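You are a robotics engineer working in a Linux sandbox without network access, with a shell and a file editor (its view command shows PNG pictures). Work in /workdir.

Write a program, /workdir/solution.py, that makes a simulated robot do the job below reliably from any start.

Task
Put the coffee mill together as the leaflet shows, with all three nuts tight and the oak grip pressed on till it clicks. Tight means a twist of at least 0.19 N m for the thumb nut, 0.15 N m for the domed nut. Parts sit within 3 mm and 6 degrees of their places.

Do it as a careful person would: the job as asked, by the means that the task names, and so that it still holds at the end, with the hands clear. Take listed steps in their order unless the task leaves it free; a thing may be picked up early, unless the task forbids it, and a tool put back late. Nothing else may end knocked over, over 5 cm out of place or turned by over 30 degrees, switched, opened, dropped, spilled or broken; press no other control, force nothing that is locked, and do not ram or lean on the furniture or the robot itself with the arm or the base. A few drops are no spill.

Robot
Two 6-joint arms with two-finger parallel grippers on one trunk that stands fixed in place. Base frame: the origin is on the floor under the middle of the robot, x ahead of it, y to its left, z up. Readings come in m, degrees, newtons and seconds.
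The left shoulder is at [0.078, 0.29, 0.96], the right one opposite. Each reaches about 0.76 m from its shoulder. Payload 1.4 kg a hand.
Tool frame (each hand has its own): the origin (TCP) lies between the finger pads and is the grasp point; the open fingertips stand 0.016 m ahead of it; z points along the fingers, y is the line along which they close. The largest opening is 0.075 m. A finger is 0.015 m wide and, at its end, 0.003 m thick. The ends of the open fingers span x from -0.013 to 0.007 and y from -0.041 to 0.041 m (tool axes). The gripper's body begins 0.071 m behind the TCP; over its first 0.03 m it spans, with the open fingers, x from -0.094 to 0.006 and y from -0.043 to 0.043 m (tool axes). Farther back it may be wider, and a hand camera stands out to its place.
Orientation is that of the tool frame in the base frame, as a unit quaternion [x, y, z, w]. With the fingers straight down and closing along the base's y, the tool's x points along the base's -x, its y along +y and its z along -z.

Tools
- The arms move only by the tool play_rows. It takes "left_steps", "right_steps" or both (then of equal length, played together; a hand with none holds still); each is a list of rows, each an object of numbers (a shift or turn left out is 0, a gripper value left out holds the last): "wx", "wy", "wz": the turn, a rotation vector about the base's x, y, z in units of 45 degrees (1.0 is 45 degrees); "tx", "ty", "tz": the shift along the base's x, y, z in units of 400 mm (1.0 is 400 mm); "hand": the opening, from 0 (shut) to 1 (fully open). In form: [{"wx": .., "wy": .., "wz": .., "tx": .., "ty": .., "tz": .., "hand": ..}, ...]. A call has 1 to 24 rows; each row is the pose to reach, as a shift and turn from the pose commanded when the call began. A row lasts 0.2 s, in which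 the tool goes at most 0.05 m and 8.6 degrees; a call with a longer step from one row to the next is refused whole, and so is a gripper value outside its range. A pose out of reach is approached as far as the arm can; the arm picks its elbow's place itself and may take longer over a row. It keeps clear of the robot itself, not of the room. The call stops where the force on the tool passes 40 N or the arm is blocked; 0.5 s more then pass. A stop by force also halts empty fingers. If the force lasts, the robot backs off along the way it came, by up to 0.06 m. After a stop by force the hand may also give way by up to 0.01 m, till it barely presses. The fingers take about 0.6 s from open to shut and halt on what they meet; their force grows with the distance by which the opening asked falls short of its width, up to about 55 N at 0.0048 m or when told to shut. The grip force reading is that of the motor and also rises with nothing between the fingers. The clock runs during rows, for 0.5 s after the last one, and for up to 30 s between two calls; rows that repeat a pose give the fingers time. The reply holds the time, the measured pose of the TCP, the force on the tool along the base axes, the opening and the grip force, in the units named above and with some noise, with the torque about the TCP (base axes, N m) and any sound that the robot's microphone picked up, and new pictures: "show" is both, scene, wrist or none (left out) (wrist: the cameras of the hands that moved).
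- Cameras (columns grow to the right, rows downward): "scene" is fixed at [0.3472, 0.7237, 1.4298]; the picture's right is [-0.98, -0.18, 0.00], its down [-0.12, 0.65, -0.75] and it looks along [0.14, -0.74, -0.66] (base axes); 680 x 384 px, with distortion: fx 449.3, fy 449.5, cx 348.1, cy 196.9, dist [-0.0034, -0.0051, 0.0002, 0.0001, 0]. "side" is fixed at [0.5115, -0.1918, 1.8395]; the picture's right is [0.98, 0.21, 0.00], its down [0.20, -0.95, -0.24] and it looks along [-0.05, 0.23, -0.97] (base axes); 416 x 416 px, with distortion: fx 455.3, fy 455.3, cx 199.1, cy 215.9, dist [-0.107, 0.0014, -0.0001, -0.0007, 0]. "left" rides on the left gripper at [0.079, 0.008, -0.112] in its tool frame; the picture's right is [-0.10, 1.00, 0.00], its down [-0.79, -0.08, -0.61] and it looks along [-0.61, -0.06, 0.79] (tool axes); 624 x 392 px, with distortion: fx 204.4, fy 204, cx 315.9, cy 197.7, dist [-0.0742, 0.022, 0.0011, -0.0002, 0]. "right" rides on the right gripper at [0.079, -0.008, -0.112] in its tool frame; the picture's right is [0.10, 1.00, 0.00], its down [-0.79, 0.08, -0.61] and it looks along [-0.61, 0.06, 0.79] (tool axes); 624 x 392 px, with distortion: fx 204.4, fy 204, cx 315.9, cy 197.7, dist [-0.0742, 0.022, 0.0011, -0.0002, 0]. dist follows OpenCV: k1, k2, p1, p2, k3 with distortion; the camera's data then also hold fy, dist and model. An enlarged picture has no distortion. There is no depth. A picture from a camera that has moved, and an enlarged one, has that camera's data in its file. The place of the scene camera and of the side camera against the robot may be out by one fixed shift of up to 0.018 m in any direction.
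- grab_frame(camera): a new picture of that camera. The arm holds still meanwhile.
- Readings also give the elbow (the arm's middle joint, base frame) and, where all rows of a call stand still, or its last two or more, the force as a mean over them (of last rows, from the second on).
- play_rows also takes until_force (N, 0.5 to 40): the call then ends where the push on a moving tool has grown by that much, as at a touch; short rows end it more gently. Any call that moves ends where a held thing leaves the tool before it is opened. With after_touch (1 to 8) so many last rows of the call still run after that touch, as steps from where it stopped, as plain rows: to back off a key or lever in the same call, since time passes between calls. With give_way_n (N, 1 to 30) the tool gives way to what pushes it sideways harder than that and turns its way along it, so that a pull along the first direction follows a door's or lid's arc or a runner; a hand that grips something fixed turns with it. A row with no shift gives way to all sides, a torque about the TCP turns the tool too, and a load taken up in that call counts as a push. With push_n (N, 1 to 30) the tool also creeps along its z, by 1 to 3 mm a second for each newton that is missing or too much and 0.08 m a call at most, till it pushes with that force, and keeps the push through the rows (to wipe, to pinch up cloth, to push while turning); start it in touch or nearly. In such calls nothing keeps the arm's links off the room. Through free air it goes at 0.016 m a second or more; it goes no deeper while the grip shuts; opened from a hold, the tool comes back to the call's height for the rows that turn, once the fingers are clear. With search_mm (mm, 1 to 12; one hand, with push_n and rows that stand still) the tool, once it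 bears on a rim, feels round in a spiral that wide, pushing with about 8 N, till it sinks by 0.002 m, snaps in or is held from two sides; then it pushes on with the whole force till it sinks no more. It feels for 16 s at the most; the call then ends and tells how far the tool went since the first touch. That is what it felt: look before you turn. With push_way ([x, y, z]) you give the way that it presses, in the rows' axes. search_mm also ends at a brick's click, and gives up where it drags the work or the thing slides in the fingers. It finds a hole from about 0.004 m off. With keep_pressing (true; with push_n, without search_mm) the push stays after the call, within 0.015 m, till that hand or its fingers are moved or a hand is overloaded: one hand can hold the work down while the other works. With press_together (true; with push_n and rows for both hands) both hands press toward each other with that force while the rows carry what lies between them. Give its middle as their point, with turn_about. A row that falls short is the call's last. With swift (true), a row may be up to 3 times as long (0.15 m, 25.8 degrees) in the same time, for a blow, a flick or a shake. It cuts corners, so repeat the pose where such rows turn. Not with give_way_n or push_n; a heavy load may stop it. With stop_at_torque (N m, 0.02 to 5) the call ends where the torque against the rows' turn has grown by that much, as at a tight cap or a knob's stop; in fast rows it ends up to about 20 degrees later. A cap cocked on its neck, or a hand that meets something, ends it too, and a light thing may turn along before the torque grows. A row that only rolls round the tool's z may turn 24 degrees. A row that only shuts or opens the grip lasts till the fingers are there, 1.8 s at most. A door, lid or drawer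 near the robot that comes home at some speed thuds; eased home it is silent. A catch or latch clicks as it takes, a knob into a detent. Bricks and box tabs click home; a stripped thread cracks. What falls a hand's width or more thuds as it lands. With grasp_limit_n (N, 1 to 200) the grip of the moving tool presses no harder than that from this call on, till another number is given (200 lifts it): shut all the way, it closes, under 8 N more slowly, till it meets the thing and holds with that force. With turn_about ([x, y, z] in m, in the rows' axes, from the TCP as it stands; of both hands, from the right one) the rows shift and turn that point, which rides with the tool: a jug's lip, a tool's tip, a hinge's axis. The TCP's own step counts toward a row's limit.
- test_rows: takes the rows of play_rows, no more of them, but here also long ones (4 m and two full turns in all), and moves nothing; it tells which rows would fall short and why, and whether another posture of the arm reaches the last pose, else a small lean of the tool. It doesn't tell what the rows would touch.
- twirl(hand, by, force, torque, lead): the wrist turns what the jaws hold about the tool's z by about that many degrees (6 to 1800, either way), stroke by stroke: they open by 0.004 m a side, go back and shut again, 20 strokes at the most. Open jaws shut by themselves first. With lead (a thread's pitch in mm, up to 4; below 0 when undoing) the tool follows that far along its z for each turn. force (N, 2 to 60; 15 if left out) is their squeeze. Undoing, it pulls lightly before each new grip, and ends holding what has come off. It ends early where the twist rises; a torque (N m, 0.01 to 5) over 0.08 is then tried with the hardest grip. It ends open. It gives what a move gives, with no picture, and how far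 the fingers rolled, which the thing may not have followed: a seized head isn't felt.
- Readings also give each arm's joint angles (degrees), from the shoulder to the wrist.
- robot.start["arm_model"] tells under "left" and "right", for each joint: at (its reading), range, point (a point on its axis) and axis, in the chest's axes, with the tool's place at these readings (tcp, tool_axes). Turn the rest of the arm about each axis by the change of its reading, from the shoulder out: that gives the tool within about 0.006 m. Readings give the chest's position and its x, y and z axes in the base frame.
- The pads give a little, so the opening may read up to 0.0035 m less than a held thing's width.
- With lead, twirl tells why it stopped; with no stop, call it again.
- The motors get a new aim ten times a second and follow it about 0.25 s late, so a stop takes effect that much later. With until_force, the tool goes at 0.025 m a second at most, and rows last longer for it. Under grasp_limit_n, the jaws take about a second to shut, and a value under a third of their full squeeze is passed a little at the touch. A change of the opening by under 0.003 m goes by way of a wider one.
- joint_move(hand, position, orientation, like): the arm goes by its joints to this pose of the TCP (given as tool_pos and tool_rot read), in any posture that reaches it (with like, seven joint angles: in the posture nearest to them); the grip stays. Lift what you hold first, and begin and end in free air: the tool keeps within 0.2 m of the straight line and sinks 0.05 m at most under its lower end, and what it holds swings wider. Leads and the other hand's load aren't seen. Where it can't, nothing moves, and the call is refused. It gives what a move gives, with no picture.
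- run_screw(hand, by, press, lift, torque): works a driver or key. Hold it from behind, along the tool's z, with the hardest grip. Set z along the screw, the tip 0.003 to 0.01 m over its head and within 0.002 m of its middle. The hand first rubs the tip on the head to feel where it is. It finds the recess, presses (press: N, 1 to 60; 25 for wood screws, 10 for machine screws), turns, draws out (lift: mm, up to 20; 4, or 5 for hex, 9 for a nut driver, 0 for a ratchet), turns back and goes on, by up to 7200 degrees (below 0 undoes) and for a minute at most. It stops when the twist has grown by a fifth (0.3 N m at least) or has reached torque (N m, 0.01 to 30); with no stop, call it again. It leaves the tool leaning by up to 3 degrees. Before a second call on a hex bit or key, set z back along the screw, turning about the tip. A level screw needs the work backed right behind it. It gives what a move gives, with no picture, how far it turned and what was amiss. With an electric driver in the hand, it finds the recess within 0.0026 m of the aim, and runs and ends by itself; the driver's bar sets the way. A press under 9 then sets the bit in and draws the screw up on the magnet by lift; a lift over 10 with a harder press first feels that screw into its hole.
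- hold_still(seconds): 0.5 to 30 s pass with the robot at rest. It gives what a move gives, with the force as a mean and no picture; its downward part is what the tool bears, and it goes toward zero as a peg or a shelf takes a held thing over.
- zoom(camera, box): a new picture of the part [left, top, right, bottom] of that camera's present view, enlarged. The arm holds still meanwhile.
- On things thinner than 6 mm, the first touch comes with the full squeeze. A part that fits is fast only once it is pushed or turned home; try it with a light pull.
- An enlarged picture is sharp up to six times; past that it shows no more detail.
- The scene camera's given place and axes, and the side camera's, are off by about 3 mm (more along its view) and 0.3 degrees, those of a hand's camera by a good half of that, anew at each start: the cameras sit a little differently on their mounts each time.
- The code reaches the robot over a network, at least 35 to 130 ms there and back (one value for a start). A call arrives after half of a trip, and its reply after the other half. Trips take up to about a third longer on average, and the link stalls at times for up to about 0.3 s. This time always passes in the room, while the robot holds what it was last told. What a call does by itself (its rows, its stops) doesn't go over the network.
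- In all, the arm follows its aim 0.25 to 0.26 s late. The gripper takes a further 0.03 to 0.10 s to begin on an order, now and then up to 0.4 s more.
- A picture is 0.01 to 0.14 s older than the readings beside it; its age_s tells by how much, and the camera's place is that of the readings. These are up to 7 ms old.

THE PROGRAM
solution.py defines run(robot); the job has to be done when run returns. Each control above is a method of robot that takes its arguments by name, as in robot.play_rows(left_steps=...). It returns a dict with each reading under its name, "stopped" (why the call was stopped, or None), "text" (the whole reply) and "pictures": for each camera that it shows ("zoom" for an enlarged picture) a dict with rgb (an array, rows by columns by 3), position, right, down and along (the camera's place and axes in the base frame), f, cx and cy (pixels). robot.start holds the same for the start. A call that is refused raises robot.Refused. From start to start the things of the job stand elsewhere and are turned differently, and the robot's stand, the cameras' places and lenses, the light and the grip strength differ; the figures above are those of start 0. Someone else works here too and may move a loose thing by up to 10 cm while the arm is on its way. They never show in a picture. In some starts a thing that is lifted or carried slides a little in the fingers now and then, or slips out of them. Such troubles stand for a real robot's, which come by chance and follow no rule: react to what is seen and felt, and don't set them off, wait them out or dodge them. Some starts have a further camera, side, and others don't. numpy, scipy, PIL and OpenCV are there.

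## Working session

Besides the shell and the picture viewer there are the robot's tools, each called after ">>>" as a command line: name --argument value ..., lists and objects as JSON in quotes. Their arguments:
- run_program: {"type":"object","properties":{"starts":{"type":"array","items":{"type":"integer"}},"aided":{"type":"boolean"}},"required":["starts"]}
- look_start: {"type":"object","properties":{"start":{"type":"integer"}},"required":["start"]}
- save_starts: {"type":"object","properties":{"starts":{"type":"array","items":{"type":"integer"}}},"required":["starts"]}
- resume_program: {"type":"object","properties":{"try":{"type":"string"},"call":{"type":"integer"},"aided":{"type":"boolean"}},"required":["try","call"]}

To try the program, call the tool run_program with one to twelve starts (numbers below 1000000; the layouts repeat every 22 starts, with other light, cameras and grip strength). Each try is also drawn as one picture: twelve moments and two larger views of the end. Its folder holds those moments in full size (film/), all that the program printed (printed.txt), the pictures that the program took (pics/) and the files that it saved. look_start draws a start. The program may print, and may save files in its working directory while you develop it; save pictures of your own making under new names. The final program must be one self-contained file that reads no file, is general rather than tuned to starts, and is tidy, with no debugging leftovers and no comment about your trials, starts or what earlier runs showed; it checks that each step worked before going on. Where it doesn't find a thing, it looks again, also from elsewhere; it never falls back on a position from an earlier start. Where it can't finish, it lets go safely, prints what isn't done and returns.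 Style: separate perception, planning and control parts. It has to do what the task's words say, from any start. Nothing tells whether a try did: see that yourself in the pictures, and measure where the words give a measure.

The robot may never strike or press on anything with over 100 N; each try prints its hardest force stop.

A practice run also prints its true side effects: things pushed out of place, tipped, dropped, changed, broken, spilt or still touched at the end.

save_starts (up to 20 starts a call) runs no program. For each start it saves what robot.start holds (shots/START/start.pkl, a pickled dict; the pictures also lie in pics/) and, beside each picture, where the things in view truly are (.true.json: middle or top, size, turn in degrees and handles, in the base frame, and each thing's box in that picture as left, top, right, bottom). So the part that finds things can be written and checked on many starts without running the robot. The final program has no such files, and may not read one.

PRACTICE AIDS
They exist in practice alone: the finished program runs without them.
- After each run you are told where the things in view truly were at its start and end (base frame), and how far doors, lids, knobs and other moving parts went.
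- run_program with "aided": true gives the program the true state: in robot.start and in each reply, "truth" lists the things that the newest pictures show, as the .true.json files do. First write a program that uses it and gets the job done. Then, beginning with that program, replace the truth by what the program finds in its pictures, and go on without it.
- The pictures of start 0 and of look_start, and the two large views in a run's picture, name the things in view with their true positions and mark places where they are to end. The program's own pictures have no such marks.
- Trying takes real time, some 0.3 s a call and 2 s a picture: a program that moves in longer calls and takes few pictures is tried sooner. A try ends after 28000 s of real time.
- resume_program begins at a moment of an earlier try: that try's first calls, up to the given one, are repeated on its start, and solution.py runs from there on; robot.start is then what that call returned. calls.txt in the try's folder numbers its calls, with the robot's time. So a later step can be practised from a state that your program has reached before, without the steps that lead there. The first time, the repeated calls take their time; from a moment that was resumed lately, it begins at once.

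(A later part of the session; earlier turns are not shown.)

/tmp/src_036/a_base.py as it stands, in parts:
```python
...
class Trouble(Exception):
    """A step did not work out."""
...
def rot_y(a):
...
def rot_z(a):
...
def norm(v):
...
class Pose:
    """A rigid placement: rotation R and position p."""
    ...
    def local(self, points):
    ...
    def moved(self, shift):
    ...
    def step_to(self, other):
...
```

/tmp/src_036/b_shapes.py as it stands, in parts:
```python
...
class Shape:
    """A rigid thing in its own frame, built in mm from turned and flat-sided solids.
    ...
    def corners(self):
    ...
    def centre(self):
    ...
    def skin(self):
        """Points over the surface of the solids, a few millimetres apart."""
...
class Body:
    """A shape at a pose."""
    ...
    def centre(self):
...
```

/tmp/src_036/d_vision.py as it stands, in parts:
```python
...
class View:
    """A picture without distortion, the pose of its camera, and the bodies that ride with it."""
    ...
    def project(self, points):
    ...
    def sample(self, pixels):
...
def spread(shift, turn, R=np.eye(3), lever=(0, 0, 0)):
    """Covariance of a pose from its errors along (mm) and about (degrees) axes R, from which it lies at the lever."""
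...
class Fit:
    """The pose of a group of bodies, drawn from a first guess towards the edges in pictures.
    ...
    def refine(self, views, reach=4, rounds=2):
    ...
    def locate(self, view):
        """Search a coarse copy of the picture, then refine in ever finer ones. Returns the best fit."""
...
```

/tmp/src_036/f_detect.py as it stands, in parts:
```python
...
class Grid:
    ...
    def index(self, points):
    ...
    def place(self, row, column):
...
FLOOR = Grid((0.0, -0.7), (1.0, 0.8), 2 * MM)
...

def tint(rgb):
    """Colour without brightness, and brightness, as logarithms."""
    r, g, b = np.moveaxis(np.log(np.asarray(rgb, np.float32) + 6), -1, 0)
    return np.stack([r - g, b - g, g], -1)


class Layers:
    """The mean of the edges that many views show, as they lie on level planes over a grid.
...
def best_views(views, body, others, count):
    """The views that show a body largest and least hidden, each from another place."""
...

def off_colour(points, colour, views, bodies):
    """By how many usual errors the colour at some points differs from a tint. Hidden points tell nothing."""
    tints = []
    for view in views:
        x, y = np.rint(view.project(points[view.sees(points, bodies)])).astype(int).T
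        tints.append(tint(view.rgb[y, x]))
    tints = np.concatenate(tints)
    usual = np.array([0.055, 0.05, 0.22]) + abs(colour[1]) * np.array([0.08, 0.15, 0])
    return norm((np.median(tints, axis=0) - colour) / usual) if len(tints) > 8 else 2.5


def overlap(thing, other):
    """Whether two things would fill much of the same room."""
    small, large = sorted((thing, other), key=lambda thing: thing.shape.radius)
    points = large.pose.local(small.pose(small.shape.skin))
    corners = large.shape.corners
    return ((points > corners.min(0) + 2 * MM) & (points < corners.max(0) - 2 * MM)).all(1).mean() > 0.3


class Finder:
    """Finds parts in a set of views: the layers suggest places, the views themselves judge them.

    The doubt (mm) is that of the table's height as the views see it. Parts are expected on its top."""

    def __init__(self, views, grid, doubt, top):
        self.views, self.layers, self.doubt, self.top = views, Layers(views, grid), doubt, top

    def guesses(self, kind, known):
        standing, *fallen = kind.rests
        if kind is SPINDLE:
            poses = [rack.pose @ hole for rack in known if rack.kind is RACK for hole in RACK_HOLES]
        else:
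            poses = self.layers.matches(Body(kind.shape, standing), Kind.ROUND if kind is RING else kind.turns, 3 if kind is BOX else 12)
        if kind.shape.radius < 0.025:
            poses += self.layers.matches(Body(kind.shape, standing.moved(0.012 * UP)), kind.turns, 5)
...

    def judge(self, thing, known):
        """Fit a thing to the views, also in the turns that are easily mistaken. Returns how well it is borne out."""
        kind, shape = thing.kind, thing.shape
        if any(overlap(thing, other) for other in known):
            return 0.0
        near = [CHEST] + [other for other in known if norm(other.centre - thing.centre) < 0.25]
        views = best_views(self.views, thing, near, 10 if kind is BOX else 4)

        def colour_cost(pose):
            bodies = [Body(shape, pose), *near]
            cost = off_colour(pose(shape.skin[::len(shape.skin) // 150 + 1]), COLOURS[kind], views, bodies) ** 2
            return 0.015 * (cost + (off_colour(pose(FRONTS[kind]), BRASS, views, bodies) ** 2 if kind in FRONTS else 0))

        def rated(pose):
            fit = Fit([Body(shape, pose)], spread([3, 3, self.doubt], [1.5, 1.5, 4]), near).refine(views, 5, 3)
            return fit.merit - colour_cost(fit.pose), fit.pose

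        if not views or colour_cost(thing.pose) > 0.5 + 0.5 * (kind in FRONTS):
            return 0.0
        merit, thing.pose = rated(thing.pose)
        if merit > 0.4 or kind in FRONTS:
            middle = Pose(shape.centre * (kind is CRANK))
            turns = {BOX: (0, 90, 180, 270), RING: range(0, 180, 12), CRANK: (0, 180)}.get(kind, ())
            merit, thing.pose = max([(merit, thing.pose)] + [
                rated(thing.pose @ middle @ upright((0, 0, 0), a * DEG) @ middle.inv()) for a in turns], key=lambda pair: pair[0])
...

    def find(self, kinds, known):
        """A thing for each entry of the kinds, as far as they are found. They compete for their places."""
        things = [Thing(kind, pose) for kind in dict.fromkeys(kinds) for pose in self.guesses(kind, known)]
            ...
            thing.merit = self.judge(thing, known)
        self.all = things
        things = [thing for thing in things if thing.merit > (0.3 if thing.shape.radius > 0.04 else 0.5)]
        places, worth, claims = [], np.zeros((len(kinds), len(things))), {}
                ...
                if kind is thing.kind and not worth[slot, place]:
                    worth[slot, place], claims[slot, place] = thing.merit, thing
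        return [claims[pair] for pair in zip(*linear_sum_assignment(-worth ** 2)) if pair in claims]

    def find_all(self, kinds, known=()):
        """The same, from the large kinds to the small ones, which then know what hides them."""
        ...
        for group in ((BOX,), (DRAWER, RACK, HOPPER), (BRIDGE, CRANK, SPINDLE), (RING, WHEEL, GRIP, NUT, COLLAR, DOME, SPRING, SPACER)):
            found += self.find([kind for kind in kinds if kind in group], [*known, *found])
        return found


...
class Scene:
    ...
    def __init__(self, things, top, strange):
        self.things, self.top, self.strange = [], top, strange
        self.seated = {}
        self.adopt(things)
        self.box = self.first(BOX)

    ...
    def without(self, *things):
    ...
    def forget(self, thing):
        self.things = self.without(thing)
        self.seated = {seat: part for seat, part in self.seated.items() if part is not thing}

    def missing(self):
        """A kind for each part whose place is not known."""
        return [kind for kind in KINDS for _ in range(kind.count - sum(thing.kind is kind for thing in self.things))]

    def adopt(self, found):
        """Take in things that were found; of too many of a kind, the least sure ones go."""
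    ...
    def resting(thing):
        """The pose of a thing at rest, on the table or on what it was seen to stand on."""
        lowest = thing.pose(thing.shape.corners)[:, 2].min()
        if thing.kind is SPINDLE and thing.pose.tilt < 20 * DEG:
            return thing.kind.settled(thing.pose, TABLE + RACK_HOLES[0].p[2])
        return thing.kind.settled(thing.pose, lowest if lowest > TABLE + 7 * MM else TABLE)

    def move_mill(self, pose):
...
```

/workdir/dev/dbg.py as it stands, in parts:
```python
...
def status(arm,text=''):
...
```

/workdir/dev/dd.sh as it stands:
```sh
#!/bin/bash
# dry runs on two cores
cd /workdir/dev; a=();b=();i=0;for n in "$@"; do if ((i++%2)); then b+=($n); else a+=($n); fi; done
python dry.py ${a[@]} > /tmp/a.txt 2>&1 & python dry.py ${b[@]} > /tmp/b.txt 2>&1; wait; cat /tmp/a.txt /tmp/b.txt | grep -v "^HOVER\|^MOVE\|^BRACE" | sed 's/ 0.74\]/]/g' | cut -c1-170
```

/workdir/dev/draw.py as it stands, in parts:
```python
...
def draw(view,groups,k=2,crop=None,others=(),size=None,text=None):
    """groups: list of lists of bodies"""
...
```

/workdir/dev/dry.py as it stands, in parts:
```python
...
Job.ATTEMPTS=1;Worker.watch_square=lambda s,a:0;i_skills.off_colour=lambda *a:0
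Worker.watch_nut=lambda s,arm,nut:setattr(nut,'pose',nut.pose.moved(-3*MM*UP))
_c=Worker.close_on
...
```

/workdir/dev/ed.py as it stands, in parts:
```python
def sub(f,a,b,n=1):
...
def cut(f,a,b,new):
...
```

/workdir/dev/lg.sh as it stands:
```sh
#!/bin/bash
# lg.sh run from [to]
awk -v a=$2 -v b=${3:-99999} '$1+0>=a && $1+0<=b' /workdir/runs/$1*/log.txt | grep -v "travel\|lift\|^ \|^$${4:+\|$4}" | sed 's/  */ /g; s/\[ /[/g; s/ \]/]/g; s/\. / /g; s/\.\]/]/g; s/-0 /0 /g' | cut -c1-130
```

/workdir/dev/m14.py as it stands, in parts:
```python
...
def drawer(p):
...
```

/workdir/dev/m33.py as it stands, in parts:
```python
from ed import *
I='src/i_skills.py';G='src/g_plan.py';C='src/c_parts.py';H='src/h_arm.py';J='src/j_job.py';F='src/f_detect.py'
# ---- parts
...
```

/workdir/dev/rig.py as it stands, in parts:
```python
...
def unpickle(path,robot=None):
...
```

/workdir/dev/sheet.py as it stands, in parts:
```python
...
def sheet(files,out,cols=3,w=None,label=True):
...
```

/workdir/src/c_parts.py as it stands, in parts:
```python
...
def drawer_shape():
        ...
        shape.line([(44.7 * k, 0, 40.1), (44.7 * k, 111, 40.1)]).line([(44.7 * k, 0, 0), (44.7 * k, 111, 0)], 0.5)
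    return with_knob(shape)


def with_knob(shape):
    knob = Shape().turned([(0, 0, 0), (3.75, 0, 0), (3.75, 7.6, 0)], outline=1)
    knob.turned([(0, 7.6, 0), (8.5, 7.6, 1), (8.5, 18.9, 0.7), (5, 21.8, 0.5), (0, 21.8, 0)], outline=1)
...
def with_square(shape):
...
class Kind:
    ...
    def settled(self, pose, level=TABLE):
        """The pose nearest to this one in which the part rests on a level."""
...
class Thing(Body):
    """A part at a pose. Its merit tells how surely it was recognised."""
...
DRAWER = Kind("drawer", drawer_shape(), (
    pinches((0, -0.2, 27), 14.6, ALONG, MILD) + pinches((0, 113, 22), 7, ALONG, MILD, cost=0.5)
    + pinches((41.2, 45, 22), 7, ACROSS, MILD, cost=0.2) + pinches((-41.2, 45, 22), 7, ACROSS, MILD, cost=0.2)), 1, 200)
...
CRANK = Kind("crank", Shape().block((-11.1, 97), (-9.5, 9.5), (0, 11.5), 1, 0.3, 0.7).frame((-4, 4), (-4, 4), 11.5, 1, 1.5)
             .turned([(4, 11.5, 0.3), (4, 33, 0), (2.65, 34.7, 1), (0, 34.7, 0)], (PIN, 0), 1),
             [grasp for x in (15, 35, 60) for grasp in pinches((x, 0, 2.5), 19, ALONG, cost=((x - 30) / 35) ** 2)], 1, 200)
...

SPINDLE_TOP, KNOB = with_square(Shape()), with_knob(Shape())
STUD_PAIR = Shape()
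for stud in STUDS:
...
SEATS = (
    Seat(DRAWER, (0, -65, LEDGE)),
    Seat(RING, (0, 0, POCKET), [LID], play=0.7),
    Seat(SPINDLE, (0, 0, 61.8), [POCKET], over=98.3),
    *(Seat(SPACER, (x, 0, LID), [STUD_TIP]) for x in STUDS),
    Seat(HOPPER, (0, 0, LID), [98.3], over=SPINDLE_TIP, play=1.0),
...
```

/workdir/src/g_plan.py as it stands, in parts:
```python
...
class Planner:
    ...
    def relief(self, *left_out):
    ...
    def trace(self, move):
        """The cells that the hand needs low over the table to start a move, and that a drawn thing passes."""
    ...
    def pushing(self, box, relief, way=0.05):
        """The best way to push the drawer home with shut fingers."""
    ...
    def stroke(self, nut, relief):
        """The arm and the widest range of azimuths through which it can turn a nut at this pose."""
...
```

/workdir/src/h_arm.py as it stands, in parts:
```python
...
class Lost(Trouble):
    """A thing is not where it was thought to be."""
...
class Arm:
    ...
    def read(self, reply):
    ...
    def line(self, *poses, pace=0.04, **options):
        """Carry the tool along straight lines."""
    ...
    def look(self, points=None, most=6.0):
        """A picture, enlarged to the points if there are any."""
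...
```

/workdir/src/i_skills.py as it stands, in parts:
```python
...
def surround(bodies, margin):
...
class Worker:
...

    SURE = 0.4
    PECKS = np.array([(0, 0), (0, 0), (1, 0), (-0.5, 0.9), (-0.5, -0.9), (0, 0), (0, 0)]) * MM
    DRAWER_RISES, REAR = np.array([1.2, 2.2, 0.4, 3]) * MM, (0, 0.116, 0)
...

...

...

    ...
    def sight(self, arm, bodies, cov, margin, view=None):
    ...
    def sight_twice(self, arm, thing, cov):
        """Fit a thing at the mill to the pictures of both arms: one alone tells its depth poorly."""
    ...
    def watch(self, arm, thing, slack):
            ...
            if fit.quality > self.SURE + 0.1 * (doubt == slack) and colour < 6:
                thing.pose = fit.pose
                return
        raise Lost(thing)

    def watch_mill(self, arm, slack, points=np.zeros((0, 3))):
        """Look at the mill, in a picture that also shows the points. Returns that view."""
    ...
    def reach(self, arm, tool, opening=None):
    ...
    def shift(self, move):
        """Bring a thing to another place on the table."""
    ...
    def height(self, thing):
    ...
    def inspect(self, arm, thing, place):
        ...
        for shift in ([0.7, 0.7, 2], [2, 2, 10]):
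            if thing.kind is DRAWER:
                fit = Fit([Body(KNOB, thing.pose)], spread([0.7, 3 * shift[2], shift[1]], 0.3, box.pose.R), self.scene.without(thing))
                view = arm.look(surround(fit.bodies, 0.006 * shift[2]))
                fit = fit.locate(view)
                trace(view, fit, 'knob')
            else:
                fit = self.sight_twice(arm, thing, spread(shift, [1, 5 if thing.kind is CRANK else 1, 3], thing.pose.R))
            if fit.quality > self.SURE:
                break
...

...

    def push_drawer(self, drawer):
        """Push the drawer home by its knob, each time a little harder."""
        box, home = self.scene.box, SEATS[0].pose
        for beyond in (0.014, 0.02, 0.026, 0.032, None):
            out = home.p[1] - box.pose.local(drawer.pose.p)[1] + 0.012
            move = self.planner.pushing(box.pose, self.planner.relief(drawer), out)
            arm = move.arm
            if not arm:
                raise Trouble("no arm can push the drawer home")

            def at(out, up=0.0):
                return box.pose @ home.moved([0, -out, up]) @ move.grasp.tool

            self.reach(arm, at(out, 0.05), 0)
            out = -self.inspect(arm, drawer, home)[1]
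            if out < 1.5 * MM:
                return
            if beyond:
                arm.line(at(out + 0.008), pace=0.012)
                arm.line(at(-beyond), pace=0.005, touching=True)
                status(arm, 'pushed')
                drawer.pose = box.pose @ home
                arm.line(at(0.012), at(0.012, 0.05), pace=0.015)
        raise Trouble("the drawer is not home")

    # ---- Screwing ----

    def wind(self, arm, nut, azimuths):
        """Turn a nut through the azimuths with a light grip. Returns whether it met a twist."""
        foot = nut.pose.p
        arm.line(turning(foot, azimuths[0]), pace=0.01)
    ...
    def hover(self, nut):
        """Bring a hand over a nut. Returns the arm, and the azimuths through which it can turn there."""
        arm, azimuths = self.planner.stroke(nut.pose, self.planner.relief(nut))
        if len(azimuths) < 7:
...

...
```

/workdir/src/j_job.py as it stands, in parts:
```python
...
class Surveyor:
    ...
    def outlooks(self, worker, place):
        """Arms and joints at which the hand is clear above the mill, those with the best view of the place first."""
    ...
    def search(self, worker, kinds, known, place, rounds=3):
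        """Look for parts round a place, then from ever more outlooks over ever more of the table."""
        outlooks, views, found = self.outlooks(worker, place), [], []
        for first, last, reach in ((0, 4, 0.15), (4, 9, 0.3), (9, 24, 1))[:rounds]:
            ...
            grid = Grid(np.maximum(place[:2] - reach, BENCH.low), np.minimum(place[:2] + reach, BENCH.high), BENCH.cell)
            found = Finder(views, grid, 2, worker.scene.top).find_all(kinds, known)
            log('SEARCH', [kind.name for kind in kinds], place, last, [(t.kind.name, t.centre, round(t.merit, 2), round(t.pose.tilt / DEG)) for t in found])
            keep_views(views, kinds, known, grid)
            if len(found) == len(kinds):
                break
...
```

```bash
cd /workdir; cat dev/ed.py; cat > dev/m34.py <<'E'
from ed import *
f='/workdir/src/i_skills.py'
sub(f,'''            if thing.kind is DRAWER:
                fit = Fit([Body(KNOB, thing.pose)], spread([0.7, 3 * shift[2], shift[1]], 0.3, box.pose.R), self.scene.without(thing))
                view = arm.look(surround(fit.bodies, 0.006 * shift[2]))
                fit = fit.locate(view)
                trace(view, fit, 'knob')
            else:
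                fit = self.sight_twice(arm, thing, spread(shift, [1, 5 if thing.kind is CRANK else 1, 3], thing.pose.R))
''','''            fit = self.sight_twice(arm, thing, spread(shift, [1, 5 if thing.kind is CRANK else 1, 3], thing.pose.R))
''')
s=open(f).read()
a=s.index('    def push_drawer');b=s.index('    # ---- Screwing')
s=s[:a]+'''    def push_drawer(self, drawer):
        """Push the drawer home by its knob, each time a little harder."""
        box, home = self.scene.box, SEATS[0].pose
        for beyond in (0.014, 0.02, 0.026, 0.032):
            clear = home.p[1] - box.pose.local(drawer.pose.p)[1] + 0.012
            move = self.planner.pushing(box.pose, self.planner.relief(drawer), clear)
            arm = move.arm
            if not arm:
                raise Trouble("no arm can push the drawer home")

            def at(out, up=0.0):
                return box.pose @ home.moved([0, -out, up]) @ move.grasp.tool

            self.reach(arm, at(clear, 0.05), 0)
            self.watch_mill(arm, 2)
            arm.line(at(clear), pace=0.012)
            arm.line(at(-beyond), pace=0.005, touching=True)
            status(arm, 'pushed')
            drawer.pose = box.pose @ home
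            arm.line(at(0.012), at(0.012, 0.05), pace=0.015)
            self.watch_mill(arm, 3)
            fit = self.sight(arm, [drawer], spread([0.7, 5, 0.7], 0.3, box.pose.R), 0.01)
            log('  DRAWER', home.step_to(box.pose.inv() @ fit.pose)[:3] / MM)
            if fit.quality > self.FAINT:
                drawer.pose = fit.pose
                if box.pose.local(drawer.pose.p)[1] > home.p[1] - 1.6 * MM:
                    return
        raise Trouble("the drawer is not home")

'''+s[b:]
s=s.replace("    SURE = 0.4\n","    SURE, FAINT = 0.4, 0.26\n")
open(f,'w').write(s)
f='/workdir/src/c_parts.py'
sub(f,"SPINDLE_TOP, KNOB = with_square(Shape()), with_knob(Shape())\nSTUD_PAIR = Shape()","SPINDLE_TOP, STUD_PAIR = with_square(Shape()), Shape()")
sub(f,'''    return with_knob(shape)


def with_knob(shape):
''','')
E
dev/py m34.py; sed -n 30,48p src/c_parts.py; cat dev/py
```

```text
def sub(f,a,b,n=1):
    f='/workdir/'+f;s=open(f).read();assert s.count(a)>=1,(f,a);open(f,'w').write(s.replace(a,b) if n==0 else s.replace(a,b,n))
def cut(f,a,b,new):
    f='/workdir/'+f;s=open(f).read();i=s.index(a);j=s.index(b,i+1) if b else len(s);open(f,'w').write(s[:i]+new+s[j:])
    return shape


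def drawer_shape():
    shape = Shape().block((-50, 50), (-7.5, 0), (0, 46), 1, 0.5, 0.5).block((-37.7, 37.7), (0, 115.6), (0, 4.5))
    shape.block((-37.7, 37.7), (0, 7.1), (0, 40.1)).block((-37.7, 37.7), (109.7, 116.1), (0, 40.1))
    shape.frame((-37.7, 37.7), (7.1, 109.7), 40.1, 0.8).frame((-37.7, 37.7), (7.1, 109.7), 4.5, 0.2)
    shape.line([(-40, 116.2, 40.1), (40, 116.2, 40.1)], 0.7).line([(-40, 117.1, 0), (40, 117.1, 0)], 0.3)
    for k in (-1, 1):
        shape.block((37.7 * k, 44.7 * k), (0, 115.6), (0, 40.1))
        shape.line([(44.7 * k, 0, 40.1), (44.7 * k, 111, 40.1)]).line([(44.7 * k, 0, 0), (44.7 * k, 111, 0)], 0.5)
    return with_knob(shape)


def with_knob(shape):
    knob = Shape().turned([(0, 0, 0), (3.75, 0, 0), (3.75, 7.6, 0)], outline=1)
    knob.turned([(0, 7.6, 0), (8.5, 7.6, 1), (8.5, 18.9, 0.7), (5, 21.8, 0.5), (0, 21.8, 0)], outline=1)
    return shape.attach(knob, Pose(np.array([0, -7.5, 22]) * MM, rot_x(np.pi / 2)))

#!/bin/bash
cd /workdir/dev; PYTHONPATH=/workdir/dev:/workdir/src:$PYTHONPATH python "$@"Traceback (most recent call last):
  File "/workdir/dev/m34.py", line 3, in <module>
    sub(f,'''            if thing.kind is DRAWER:
    ~~~^^^^^^^^^^^^^^^^^^^^^^^^^^^^^^^^^^^^^^^^^^
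                    fit = Fit([Body(KNOB, thing.pose)], spread([0.7, 3 * shift[2], shift[1]], 0.3, box.pose.R), self.scene.without(thing))
                    ^^^^^^^^^^^^^^^^^^^^^^^^^^^^^^^^^^^^^^^^^^^^^^^^^^^^^^^^^^^^^^^^^^^^^^^^^^^^^^^^^^^^^^^^^^^^^^^^^^^^^^^^^^^^^^^^^^^^^^
    ...<5 lines>...
    ''','''            fit = self.sight_twice(arm, thing, spread(shift, [1, 5 if thing.kind is CRANK else 1, 3], thing.pose.R))
    ^^^^^^^^^^^^^^^^^^^^^^^^^^^^^^^^^^^^^^^^^^^^^^^^^^^^^^^^^^^^^^^^^^^^^^^^^^^^^^^^^^^^^^^^^^^^^^^^^^^^^^^^^^^^^^^^^^^^^^^^^^^
    ''')
    ^^^^
  File "/workdir/dev/ed.py", line 2, in sub
    f='/workdir/'+f;s=open(f).read();assert s.count(a)>=1,(f,a);open(f,'w').write(s.replace(a,b) if n==0 else s.replace(a,b,n))
                      ~~~~^^^
FileNotFoundError: [Errno 2] No such file or directory: '/workdir//workdir/src/i_skills.py'
```

```bash
cd /workdir; sed -i "s#f='/workdir/'+f;#f=f if f[0]=='/' else '/workdir/'+f;#" dev/ed.py; dev/py m34.py; sed -i 's/^Worker.watch_nut=/Worker.watch_mill=lambda s,*a:None;Worker.watch=lambda s,*a:None\nWorker.watch_nut=/' dev/dry.py; time dev/dd.sh 2 3 4 5 8 10 12 18
```

```text
== layout 2
work place 4.88 left [0.32 0.06] 86.00 from [0.49 0.05] 11.00
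SHIFT crank 0.91 left  [ 0.29 -0.02 ] [0.41 0.43] lean 0.26 tilt 0.00
SHIFT spring 1.69 left  [0.32 0.12] [0.37 0.37] lean 0.26 tilt 0.00
SHIFT bridge 3.69 right rake [ 0.7  -0.17 ] [ 0.62 -0.18 ] lean 38.00 tilt 0.00
SHIFT bridge 4.27 right rake [ 0.62 -0.18 ] [ 0.6  -0.19 ] lean 30.00 tilt 0.00
SHIFT spacer 2.86 left  [0.7  0.01] [0.45 0.16] lean 60.00 tilt 0.00
TROUBLE no arm can turn the domed nut 
Stopped, as no arm can turn the domed nut. Not done: fit the oak grip, take the hands clear.
cpu 27 sim 630
== layout 4
work place 3.32 left [0.42 0.15] -89.00 from [0.45 0.14] -89.00
SHIFT spacer 2.86 left  [0.64 0.1 ] [0.38 0.47] lean 40.00 tilt 0.00
SHIFT thumb nut 7.42 left rake [0.76 0.06] [0.73 0.07] lean 58.00 tilt 0.00
SHIFT thumb nut 6.69 left rake [0.73 0.07] [0.71 0.08] lean 54.00 tilt 0.00
The mill is put together.
cpu 22 sim 580
== layout 8
work place 4.60 left [0.4  0.12] -90.00 from [0.51 0.06] -90.00
SHIFT bridge 1.79 left  [ 0.34 -0.04 ] [0.38 0.45] lean 0.26 tilt 0.00
SHIFT crank 0.50 right  [0.36 0.1 ] [ 0.34 -0.03 ] lean 10.00 tilt 0.00
SHIFT oak grip 1.16 left  [ 0.63 -0.02 ] [0.42 0.37] lean 50.00 tilt 0.00
SHIFT collar 5.24 left rake [ 0.68 -0.05 ] [ 0.61 -0.01 ] lean 58.00 tilt 0.00
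TROUBLE no arm can turn the domed nut 
Stopped, as no arm can turn the domed nut. Not done: fit the oak grip, take the hands clear.
cpu 25 sim 629
== layout 12
work place 4.34 left [0.4  0.24] 122.00 from [0.46 0.16] 137.00
SHIFT ring burr 1.81 left  [0.57 0.26] [0.38 0.45] lean 10.00 tilt 0.00
SHIFT spacer 4.65 left rake [0.75 0.05] [0.68 0.08] lean 70.00 tilt 0.00
TROUBLE no arm can turn the domed nut 
Stopped, as no arm can turn the domed nut. Not done: fit the oak grip, take the hands clear.
cpu 25 sim 535
== layout 3
work place 3.85 left [0.4  0.24] -50.00 from [0.39 0.2 ] -50.00
SHIFT domed nut 0.08 left  [0.26 0.07] [0.4  0.42] lean 0.26 tilt 0.00
SHIFT spacer 2.70 left  [0.63 0.11] [0.38 0.05] lean 54.00 tilt 0.00
SHIFT bridge 6.52 left rake [0.78 0.16] [0.76 0.18] lean 54.00 tilt 0.00
SHIFT bridge 5.87 left rake [0.76 0.18] [0.73 0.2 ] lean 46.00 tilt 0.00
SHIFT bridge 6.95 left rake [0.73 0.2 ] [0.72 0.22] lean 42.00 tilt 0.00
SHIFT bridge 7.33 left rake [0.72 0.22] [0.7  0.25] lean 34.00 tilt 0.00
The mill is put together.
cpu 31 sim 609
== layout 5
work place 5.11 left [0.36 0.21] 121.00 from [0.48 0.27] 136.00
SHIFT grind wheel 0.06 left  [0.32 0.22] [0.34 0.05] lean 0.26 tilt 0.00
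SHIFT oak grip 0.19 left  [0.41 0.18] [0.4  0.07] lean 0.26 tilt 0.00
SHIFT bridge 4.07 right rake [ 0.71 -0.04 ] [ 0.64 -0.07 ] lean 50.00 tilt 0.00
SHIFT drawer 1.40 left  [0.2  0.29] [0.49 0.3 ] lean 0.26 tilt 0.00
SHIFT bridge 3.79 right  [ 0.64 -0.07 ] [ 0.4  -0.01 ] lean 50.00 tilt 0.00
TROUBLE no arm can turn the domed nut 
Stopped, as no arm can turn the domed nut. Not done: fit the oak grip, take the hands clear.
cpu 27 sim 586
== layout 10
work place 4.85 left [0.36 0.15] -143.00 from [0.5  0.04] -98.00
SHIFT drawer 1.01 left  [0.32 0.26] [0.38 0.46] lean 0.26 tilt 0.00
SHIFT crank 0.48 left  [0.38 0.06] [0.54 0.29] lean 20.00 tilt 0.00
The mill is put together.
cpu 23 sim 591
== layout 18
work place 5.60 left [0.4  0.12] -130.00 from [0.56 0.07] -100.00
SHIFT drawer 0.97 left  [0.42 0.29] [0.38 0.46] lean 0.26 tilt 0.00
SHIFT oak grip 0.21 left  [0.44 0.06] [0.42 0.29] lean 0.26 tilt 0.00
SHIFT thumb nut 0.08 left  [0.33 0.17] [0.48 0.29] lean 0.26 tilt 0.00
SHIFT thumb nut 5.23 left rake [0.72 0.01] [0.65 0.04] lean 58.00 tilt 0.00
SHIFT ring burr 2.32 left  [0.68 0.23] [0.42 0.37] lean 40.00 tilt 0.00
The mill is put together.
cpu 26 sim 635
real	1m52.235s
user	3m25.255s
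sys	0m2.135s
```

```bash
cd /workdir; cat > dev/m35.py <<'E'
from ed import *
f='src/i_skills.py'
sub(f,"self.planner.stroke(nut.pose, self.planner.relief(nut))","self.planner.stroke(nut.pose.moved(0.002 * UP), self.planner.relief(nut))")
sub(f,'''                thing.pose = fit.pose
                return
        raise Lost(thing)
''','''                thing.pose = fit.pose
                return
        if self.scene.doubts(thing) < 2:
            raise Lost(thing)
''')
f='src/f_detect.py'
sub(f,'''    The doubt (mm) is that of the table's height as the views see it. Parts are expected on its top."""

    def __init__(self, views, grid, doubt, top):
        self.views, self.layers, self.doubt, self.top = views, Layers(views, grid), doubt, top
''','''    The doubt (mm) is that of the table's height as the views see it. Parts are expected on its top,
    and less so where a count of mistakes tells that they were taken to be in vain."""

    def __init__(self, views, grid, doubt, top, mistakes=lambda thing: 0):
        self.views, self.layers, self.doubt, self.top, self.mistakes = views, Layers(views, grid), doubt, top, mistakes
''')
cut(f,'''    def judge(self, thing, known):''','''        if merit > 0.4 or kind in FRONTS:''','''    def judge(self, thing, known, play=(1.5, 1.5, 4)):
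        """Fit a thing to the views, also in the turns that are easily mistaken. Returns how well it is borne out."""
        kind, shape = thing.kind, thing.shape
        if any(overlap(thing, other) for other in known):
            return 0.0
        near = [CHEST] + [other for other in known if norm(other.centre - thing.centre) < 0.25]
        views = best_views(self.views, thing, near, 10 if kind is BOX else 4)

        def colour_cost(pose):
            bodies = [Body(shape, pose), *near]
            cost = off_colour(pose(shape.skin[::len(shape.skin) // 150 + 1]), COLOURS[kind], views, bodies) ** 2
            return 0.015 * (cost + (off_colour(pose(FRONTS[kind]), BRASS, views, bodies) ** 2 if kind in FRONTS else 0))

        def rated(pose):
            cov = spread([3, 3, self.doubt], np.array(play), lever=pose.p - pose(shape.centre))
            fit = Fit([Body(shape, pose)], cov, near).refine(views, 5 + int(min(play)) // 2, 3 + int(min(play)) // 4)
            return fit.merit - colour_cost(fit.pose), fit.pose

        if not views or colour_cost(thing.pose) > 0.5 + 0.5 * (kind in FRONTS):
            return 0.0
        merit, thing.pose = rated(thing.pose)
''')
sub(f,'''    def find(self, kinds, known):
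''','''    def leaning(self, things, known):
        """Likes of the best of some things that lean on a known one, or lie across it."""
        props = KDTree(np.concatenate([other.pose(other.shape.skin) for other in known]))
        things = [thing for thing in things if props.query(thing.centre)[0] < thing.shape.radius + 0.01]
        leaners = []
        for thing in sorted(things, key=lambda thing: -thing.merit)[:4]:
            for tilt, azimuth in np.array([*product((16, 40), range(0, 360, 45))]) * DEG:
                rest = thing.kind.resting(rot_z(azimuth) @ rot_y(tilt) @ rot_z(-azimuth) @ thing.pose.R)
                leaner = Thing(thing.kind, rest.moved([*thing.centre[:2], TABLE]))
                leaner.merit = self.judge(leaner, known, (10, 10, 10)) - 0.08
                if props.query(leaner.pose(leaner.shape.skin))[0].min() < 0.007:
                    leaners.append(leaner)
        return leaners

    def find(self, kinds, known, askew=False):
''')
sub(f,'''        self.all = things
''','''        for kind in dict.fromkeys(kinds) if askew and known else ():
            own = [thing for thing in things if thing.kind is kind]
            if max((thing.merit for thing in own if not self.mistakes(thing)), default=0) < 0.7:
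                things += self.leaning(own, known)
        self.all = things
''')
sub(f,"= thing.merit, thing\n","= thing.merit * 0.8 ** self.mistakes(thing), thing\n")
sub(f,"def find_all(self, kinds, known=()):","def find_all(self, kinds, known=(), askew=False):")
sub(f,"[*known, *found])","[*known, *found], askew)")
sub(f,'''        self.seated = {}
''','''        self.seated, self.forgotten = {}, []
''')
sub(f,'''        self.things = self.without(thing)
        self.seated = {seat: part for seat, part in self.seated.items() if part is not thing}
''','''        self.things = self.without(thing)
        self.seated = {seat: part for seat, part in self.seated.items() if part is not thing}
        self.forgotten.append(thing)

    def doubts(self, thing):
        """How often such a thing was looked for in vain at its place."""
        return sum(other.kind is thing.kind and norm(other.centre - thing.centre) < 0.008 for other in self.forgotten)
''')
sub(f,'''        """The pose of a thing at rest, on the table or on what it was seen to stand on."""
''','''        """The pose of a thing at rest: on the table, on what it was seen to stand on, or leaning as it was seen."""
''')
sub(f,'''        return thing.kind.settled(thing.pose, lowest if lowest > TABLE + 7 * MM else TABLE)
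''','''        pose = thing.kind.settled(thing.pose, lowest if lowest > TABLE + 7 * MM else TABLE)
        return pose if norm(pose.step_to(thing.pose)[3:]) < 8 * DEG else thing.pose
''')
f='src/j_job.py'
sub(f,"Finder(views, grid, 2, worker.scene.top).find_all(kinds, known)","Finder(views, grid, 2, scene.top, scene.doubts).find_all(kinds, known, askew=True)")
sub(f,"        outlooks, views, found = self.outlooks(worker, place), [], []","        scene, outlooks, views, found = worker.scene, self.outlooks(worker, place), [], []")
sub(f,"            if len(found) == len(kinds):","            if sum(thing.merit > 0.58 + 0.1 * scene.doubts(thing) or thing.shape.radius > 0.04 for thing in found) == len(kinds):")
sub('dev/dry.py',"nut.pose.moved(-3*MM*UP))","nut.pose.moved(-3*MM*UP*(s.height(nut)>(.198 if nut.kind is DOME else .144))))")
E
dev/py m35.py; cat > dev/s1.py <<'E'
from rig import *
from draw import draw
from sheet import sheet
import glob
def load(f):
    vs,kinds,known,grid=unpickle(f)
    return [View(cv2.imdecode(j,1),f_,c,p,r) for j,f_,c,p,r in vs],kinds,known,grid
if __name__=='__main__':
  fs=[]
  for f in sys.argv[1:]:
    f='/workdir/runs/'+f;views,kinds,known,grid=load(f);t=time.process_time()
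    F=Finder(views,grid,2,np.ones(FLOOR.shape));found=F.find_all(kinds,known,True)
    print(f[14:],len(views),[k.name for k in kinds],[(t.kind.name,t.centre,round(t.merit,2),round(t.pose.tilt/DEG)) for t in found],'cpu %.1f'%(time.process_time()-t))
    for t in found:
        for v in best_views(views,t,known,2):
            im=draw(v,[[t]],1,others=known,text='%s %.2f'%(t.kind.name,t.merit))[...,::-1];x,y=v.project(t.centre).astype(int)
            im=np.pad(im,((100,100),(100,100),(0,0)))[y:y+200,x:x+200];fs.append(f'/tmp/s{len(fs)}.png');cv2.imwrite(fs[-1],cv2.resize(im,None,fx=2,fy=2))
  if fs: sheet(fs,'/workdir/dev/v.png',6,260,False)
E
ls runs/036*/search*; grep -h SEARCH runs/036_start33/log.txt | cut -c1-200
```

```text
runs/036_start23/search_117.pkl
runs/036_start23/search_161.pkl
runs/036_start23/search_241.pkl
runs/036_start23/search_263.pkl
runs/036_start23/search_304.pkl
runs/036_start26/search_120.pkl
runs/036_start26/search_629.pkl
runs/036_start26/search_651.pkl
runs/036_start26/search_673.pkl
runs/036_start27/search_149.pkl
runs/036_start27/search_179.pkl
runs/036_start27/search_209.pkl
runs/036_start27/search_236.pkl
runs/036_start29/search_126.pkl
runs/036_start29/search_696.pkl
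runs/036_start31/search_1006.pkl
runs/036_start31/search_1088.pkl
runs/036_start31/search_1104.pkl
runs/036_start31/search_111.pkl
runs/036_start31/search_1126.pkl
runs/036_start31/search_1172.pkl
runs/036_start31/search_1254.pkl
runs/036_start31/search_133.pkl
runs/036_start31/search_179.pkl
runs/036_start31/search_261.pkl
runs/036_start31/search_300.pkl
runs/036_start31/search_398.pkl
runs/036_start31/search_444.pkl
runs/036_start31/search_465.pkl
runs/036_start31/search_509.pkl
runs/036_start31/search_590.pkl
runs/036_start31/search_606.pkl
runs/036_start31/search_628.pkl
runs/036_start31/search_674.pkl
runs/036_start31/search_756.pkl
runs/036_start31/search_772.pkl
runs/036_start31/search_794.pkl
runs/036_start31/search_840.pkl
runs/036_start31/search_922.pkl
runs/036_start31/search_938.pkl
runs/036_start31/search_960.pkl
runs/036_start32/search_1013.pkl
runs/036_start32/search_157.pkl
runs/036_start32/search_203.pkl
runs/036_start32/search_224.pkl
runs/036_start32/search_268.pkl
runs/036_start32/search_349.pkl
runs/036_start32/search_367.pkl
runs/036_start32/search_387.pkl
runs/036_start32/search_433.pkl
runs/036_start32/search_515.pkl
runs/036_start32/search_533.pkl
runs/036_start32/search_553.pkl
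runs/036_start32/search_599.pkl
runs/036_start32/search_681.pkl
runs/036_start32/search_699.pkl
runs/036_start32/search_719.pkl
runs/036_start32/search_765.pkl
runs/036_start32/search_847.pkl
runs/036_start32/search_865.pkl
runs/036_start32/search_885.pkl
runs/036_start32/search_931.pkl
runs/036_start33/search_1054.pkl
runs/036_start33/search_1072.pkl
runs/036_start33/search_1094.pkl
runs/036_start33/search_1140.pkl
runs/036_start33/search_1222.pkl
runs/036_start33/search_171.pkl
runs/036_start33/search_200.pkl
runs/036_start33/search_353.pkl
runs/036_start33/search_400.pkl
runs/036_start33/search_422.pkl
runs/036_start33/search_468.pkl
runs/036_start33/search_550.pkl
runs/036_start33/search_568.pkl
runs/036_start33/search_590.pkl
runs/036_start33/search_636.pkl
runs/036_start33/search_718.pkl
runs/036_start33/search_736.pkl
runs/036_start33/search_758.pkl
runs/036_start33/search_804.pkl
runs/036_start33/search_886.pkl
runs/036_start33/search_904.pkl
runs/036_start33/search_926.pkl
runs/036_start33/search_972.pkl
runs/036_start34/search_139.pkl
runs/036_start34/search_167.pkl
runs/036_start34/search_195.pkl
runs/036_start34/search_223.pkl
171 SEARCH ['spring'] [ 0.34 -0.17  0.75] 4 [('spring', array([ 0.34, -0.16,  0.75]), np.float64(0.57), 90)]
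200 SEARCH ['spring'] [0.61 0.03 0.74] 4 [('spring', array([ 0.63, -0.02,  0.75]), np.float64(0.72), 1)]
353 SEARCH ['spacer'] [ 0.5  -0.08  0.87] 4 [('spacer', array([ 0.54, -0.22,  0.76]), np.float64(0.51), 1)]
400 SEARCH ['spacer'] [ 0.54 -0.22  0.76] 4 []
422 SEARCH ['spacer'] [ 0.54 -0.22  0.76] 9 []
468 SEARCH ['spacer'] [ 0.54 -0.22  0.76] 20 []
550 SEARCH ['spacer'] [ 0.54 -0.22  0.76] 40 []
568 SEARCH ['spacer'] [0.34 0.06 0.74] 4 []
590 SEARCH ['spacer'] [0.34 0.06 0.74] 9 []
636 SEARCH ['spacer'] [0.34 0.06 0.74] 20 []
718 SEARCH ['spacer'] [0.34 0.06 0.74] 40 []
736 SEARCH ['spacer'] [0.34 0.06 0.74] 4 []
758 SEARCH ['spacer'] [0.34 0.06 0.74] 9 []
804 SEARCH ['spacer'] [0.34 0.06 0.74] 20 []
886 SEARCH ['spacer'] [0.34 0.06 0.74] 40 []
904 SEARCH ['spacer'] [0.34 0.06 0.74] 4 []
926 SEARCH ['spacer'] [0.34 0.06 0.74] 9 []
972 SEARCH ['spacer'] [0.34 0.06 0.74] 20 []
1054 SEARCH ['spacer'] [0.34 0.06 0.74] 40 []
1072 SEARCH ['spacer'] [0.34 0.06 0.74] 4 []
1094 SEARCH ['spacer'] [0.34 0.06 0.74] 9 []
1140 SEARCH ['spacer'] [0.34 0.06 0.74] 20 []
1222 SEARCH ['spacer'] [0.34 0.06 0.74] 40 []
```

```bash
cd /workdir; dev/py s1.py 036_start33/search_{171,200,353,400,422,468}.pkl 036_start23/search_{117,161,304}.pkl 036_start26/search_120.pkl 036_start29/search_{126,696}.pkl 036_start32/search_157.pkl 036_start34/search_139.pkl 036_start27/search_149.pkl | sed 's/np.float64//g; s/array//g'
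```

```text
036_start33/search_171.pkl 12 ['spring'] [('spring', ([ 0.34, -0.16,  0.75]), (0.58), 90)] cpu 3.0
036_start33/search_200.pkl 12 ['spring'] [('spring', ([ 0.63, -0.02,  0.75]), (0.74), 1)] cpu 0.7
036_start33/search_353.pkl 12 ['spacer'] [('spacer', ([ 0.54, -0.22,  0.76]), (0.52), 1)] cpu 3.4
036_start33/search_400.pkl 12 ['spacer'] [] cpu 3.1
036_start33/search_422.pkl 27 ['spacer'] [] cpu 5.0
036_start33/search_468.pkl 60 ['spacer'] [] cpu 9.7
036_start23/search_117.pkl 12 ['domed nut'] [('domed nut', ([0.4 , 0.42, 0.75]), (0.69), 1)] cpu 0.8
036_start23/search_161.pkl 12 ['domed nut'] [] cpu 2.6
036_start23/search_304.pkl 12 ['box'] [('box', ([0.29, 0.14, 0.82]), (0.6), 0)] cpu 33.2
036_start26/search_120.pkl 12 ['thumb nut'] [('thumb nut', ([0.76, 0.09, 0.74]), (0.8), 0)] cpu 0.5
036_start29/search_126.pkl 12 ['domed nut'] [] cpu 1.5
036_start29/search_696.pkl 12 ['spring'] [('spring', ([ 0.3 , -0.03,  0.75]), (0.78), 4)] cpu 0.7
036_start32/search_157.pkl 12 ['grind wheel', 'domed nut', 'spacer'] [] cpu 8.9
036_start34/search_139.pkl 12 ['spacer'] [('spacer', ([0.75, 0.06, 0.76]), (0.94), 0)] cpu 1.2
036_start27/search_149.pkl 12 ['spring'] [('spring', ([0.44, 0.03, 0.74]), (0.67), 1)] cpu 1.1
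```

View /workdir/dev/v.png

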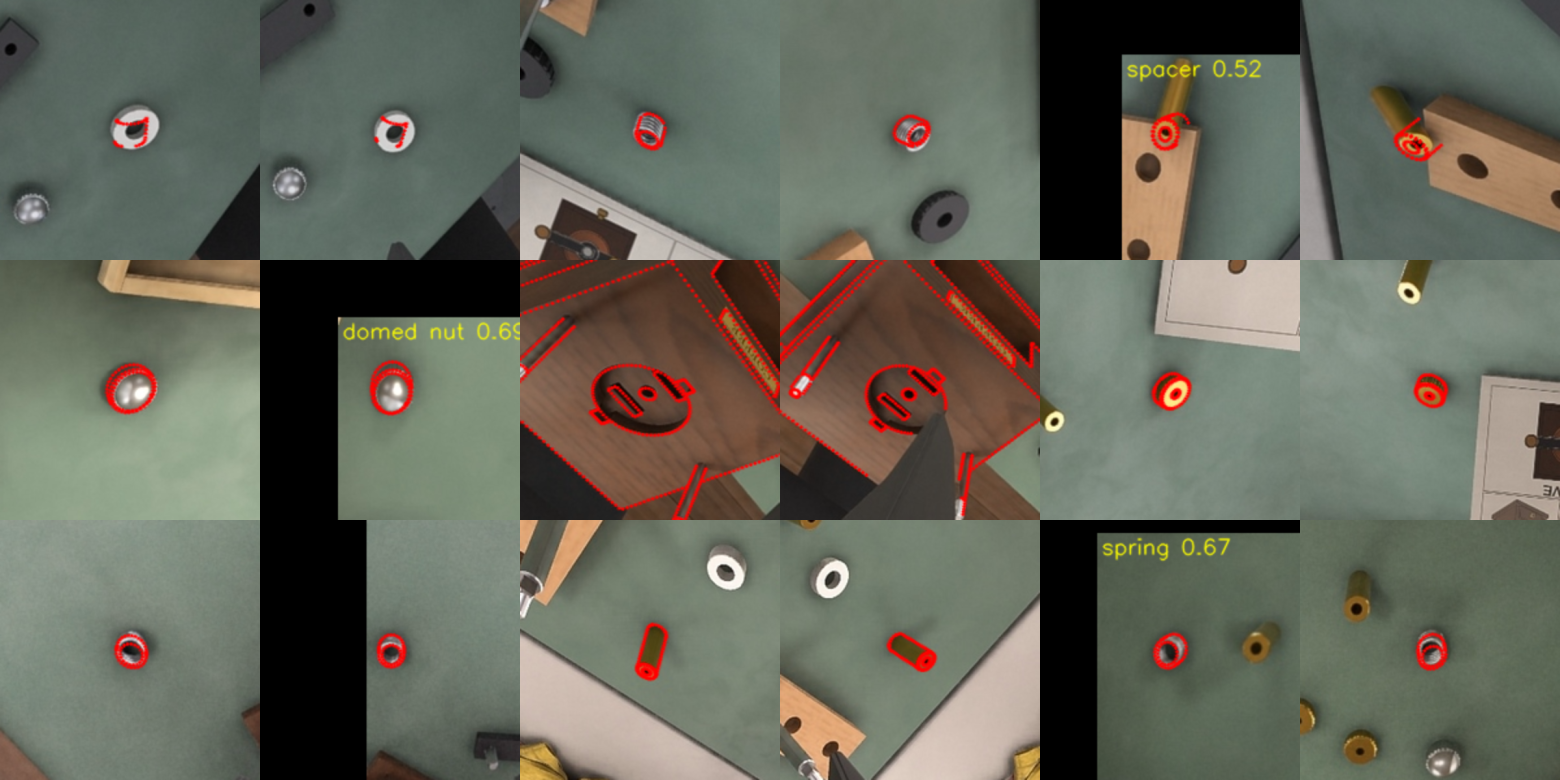

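```bash
cd /workdir; grep -h "FOUND" runs/036*/log.txt | sed 's/array//g; s/  */ /g' | cut -c1-260; dev/lg.sh 036_start33 90 204 'see\|miss' | head -40
```

```text
84 FOUND 17 min merit 0.63 BAD []
84 FOUND 17 min merit 0.53 BAD []
84 FOUND 17 min merit 0.59 BAD []
84 FOUND 17 min merit 0.56 BAD []
84 FOUND 16 min merit 0.51 BAD [('spring', None, ([0.65, 0.15, 0.75]))]
84 FOUND 17 min merit 0.60 BAD []
84 FOUND 17 min merit 0.53 BAD [('spring', ([ 0.34, -0.16, 0.75]), ([ 0.63, -0.02, 0.75]))]
84 FOUND 17 min merit 0.66 BAD []
90 off [-1.05 -0.71 -0.98]
91 grip: t106 short [0.3 0 0.1 -0.1 -0.1 0] F [-1 1 -0] open 18.8 
97 down: t116 short [0.5 -1.1 -4 -0.1 0.1 -0.1] F [1 0 2] open 18.8 
100 colour 1.30
100 SHIFT oak grip 0.12 left [0.38 0 0.74] [0.4 0.42 0.74] lean 0.26 tilt 0.00
102 colour 0.44
104 colour 0.31
105 off [-0.5 -0.7 -1.3]
106 grip: t130 short [-0.1 0.2 0.2 0 0 0.1] F [0 0 0] open 25.6 
112 down: t140 short [0.1 0.3 -3.3 -0.1 0.1 0] F [-2 1 4] open 25.6 
115 colour 0.44
115 SHIFT thumb nut 0.07 left [0.33 0 0.74] [0.45 0.2 0.74] lean 0.26 tilt 0.00
117 colour 0.57
119 colour 0.77
122 off [-2.38 -0.94 -2.37]
123 grip: t154 short [-0.9 -1 0 0 0 -0.2] F [-1 1 1] open 23.2 
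129 down: t162 short [0.6 -0.2 -2.5 0 -0.2 -0.1] F [-1 0 2] open 23.2 
132 colour 1.46
132 SHIFT thumb nut 0.42 right [0.33 -0.1 0.74] [0.42 -0.08 0.74] lean 20.00 tilt 0.00
135 colour 1.73
137 colour 1.87
139 off [-0.53 -0.6 -0.16]
140 grip: t179 short [-0.3 -0.6 -0.5 0 0.1 -0.1] F [-1 -1 1] open 24.8 
146 down: t187 short [-0.9 -0.4 -2.7 0.2 0 -0.1] F [-1 0 4] open 23.6 
149 colour 2.01
149 SHIFT spring 3.08 right rake [0.34 -0.17 0.75] [0.31 -0.24 0.75] lean 30.00 tilt 90.00
151 colour 0.90
153 colour 1.34
153 TROUBLE the spring is not where it was 
153 CHECKPOINT 153 done 1 cpu 107 wall 619
171 SEARCH ['spring'] [0.34 -0.17 0.75] 4 [('spring', array([0.34, -0.16, 0.75]), np.float64(0.57), 90)]
171 work place 3.07 right [0.34 0.06 0.74] 176.43 from [0.53 0.03 0.74] 176.43
176 off [0.25 -0.73 -0.79]
177 grip: t255 short [-0.4 0.2 0.2 -0.1 -0.1 -0.2] F [-1 0 -1] open 40.0 
179 dragged: t262 short [-17.4 0.3 0 -0.6 3.1 1.8] F [5 2 0] open 40.0 
182 box off goal [0.64 0.37 -0.98 -0.39 0.22 0.22]
200 SEARCH ['spring'] [0.61 0.03 0.74] 4 [('spring', array([0.63, -0.02, 0.75]), np.float64(0.72), 1)]
200 CHECKPOINT 200 done 2 cpu 138 wall 742
200 MOVE drawer 0.95 left [0.44 0.3 0.74] lean 0.44
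203 colour 0.53
```

```bash
cd /workdir; cat > dev/m36.py <<'E'
from ed import *
f='src/f_detect.py'
sub(f,"    return ((points > corners.min(0) + 2 * MM) & (points < corners.max(0) - 2 * MM)).all(1).mean() > 0.3",
"    within = ((points > corners.min(0) + 2 * MM) & (points < corners.max(0) - 2 * MM)).all(1)\n    return within.mean() > 0.3 or norm(thing.centre - other.centre) < 8 * MM")
cut(f,"    def leaning(self","    def find(self,",'''    def leaning(self, kind, things, known):
        """Things of a kind that lean on a known one: of many chance poses round the given things, those with its colour are judged."""
        skin, chance = kind.shape.skin[::len(kind.shape.skin) // 40 + 1], np.random.default_rng(len(self.views))
        props = KDTree(np.concatenate([other.pose(other.shape.skin) for other in known]))
        usual, leaners = colour_errors(COLOURS[kind]), []
        for thing in sorted(things, key=lambda thing: -thing.merit)[:4]:
            views = best_views(self.views, thing, known, 4)
            if not views or props.query(thing.centre)[0] > kind.shape.radius + 0.02:
                continue
            turns = Rotation.random(3000, chance).as_matrix()
            places = thing.centre + chance.uniform(-1.2, 1.2, (len(turns), 3)) * min(kind.shape.radius, 0.03)
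            points = np.einsum("nij,kj->nki", turns, skin - kind.shape.centre)
            places[:, 2] = TABLE - points[..., 2].min(1)
            points += places[:, None]
            miss = sum(np.minimum(np.linalg.norm((tint(view.sample(view.project(points))) - COLOURS[kind]) / usual, axis=2), 5).mean(1)
                       for view in views)
            for i in np.argsort(miss)[:10]:
                leaner = Thing(kind, Pose(places[i] - turns[i] @ kind.shape.centre, turns[i]))
                for _ in range(2):
                    leaner.merit = self.judge(leaner, known, (10, 10, 10)) - 0.08
                if props.query(leaner.pose(kind.shape.skin))[0].min() < 0.007:
                    leaners.append(leaner)
        return leaners

''')
sub(f,"things += self.leaning(own, known)","things += self.leaning(kind, own, known)")
sub(f,"            if max((thing.merit for thing in own if not self.mistakes(thing)), default=0) < 0.7:","            if kind is not BOX and max((thing.merit for thing in own if not self.mistakes(thing)), default=0) < 0.62:")
sub(f,'''def off_colour(''','''def colour_errors(colour):
    return np.array([0.055, 0.05, 0.22]) + abs(colour[1]) * np.array([0.08, 0.15, 0])


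def off_colour(''')
sub(f,'''    usual = np.array([0.055, 0.05, 0.22]) + abs(colour[1]) * np.array([0.08, 0.15, 0])
''','')
sub(f,"- colour) / usual) if","- colour) / colour_errors(colour)) if")
sub(f,"def tint(rgb):\n    \"\"\"Colour without brightness, and brightness, as logarithms.\"\"\"\n    r, g, b = np.moveaxis(np.log(np.asarray(rgb, np.float32) + 6), -1, 0)","def tint(rgb):\n    \"\"\"Colour without brightness, and brightness, as logarithms.\"\"\"\n    r, g, b = np.moveaxis(np.log(np.maximum(rgb, 0, dtype=np.float32) + 6), -1, 0)")
E
dev/py m36.py;  dev/py s1.py 036_start33/search_{171,353,400,422,468,568,590}.pkl 036_start23/search_161.pkl 036_start29/search_126.pkl 036_start32/search_157.pkl | sed 's/np.float64//g; s/array//g'
```

```text
036_start33/search_171.pkl 12 ['spring'] [] cpu 3.3
036_start33/search_353.pkl 12 ['spacer'] [('spacer', ([ 0.55, -0.23,  0.76]), (0.7), 40)] cpu 3.8
036_start33/search_400.pkl 12 ['spacer'] [('spacer', ([ 0.54, -0.23,  0.76]), (0.7), 41)] cpu 3.6
036_start33/search_422.pkl 27 ['spacer'] [] cpu 4.0
036_start33/search_468.pkl 60 ['spacer'] [] cpu 8.4
036_start33/search_568.pkl 12 ['spacer'] [] cpu 2.6
036_start33/search_590.pkl 27 ['spacer'] [('spacer', ([ 0.55, -0.23,  0.76]), (0.57), 34)] cpu 5.7
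036_start23/search_161.pkl 12 ['domed nut'] [] cpu 1.1
036_start29/search_126.pkl 12 ['domed nut'] [] cpu 1.0
036_start32/search_157.pkl 12 ['grind wheel', 'domed nut', 'spacer'] [] cpu 13.4
```

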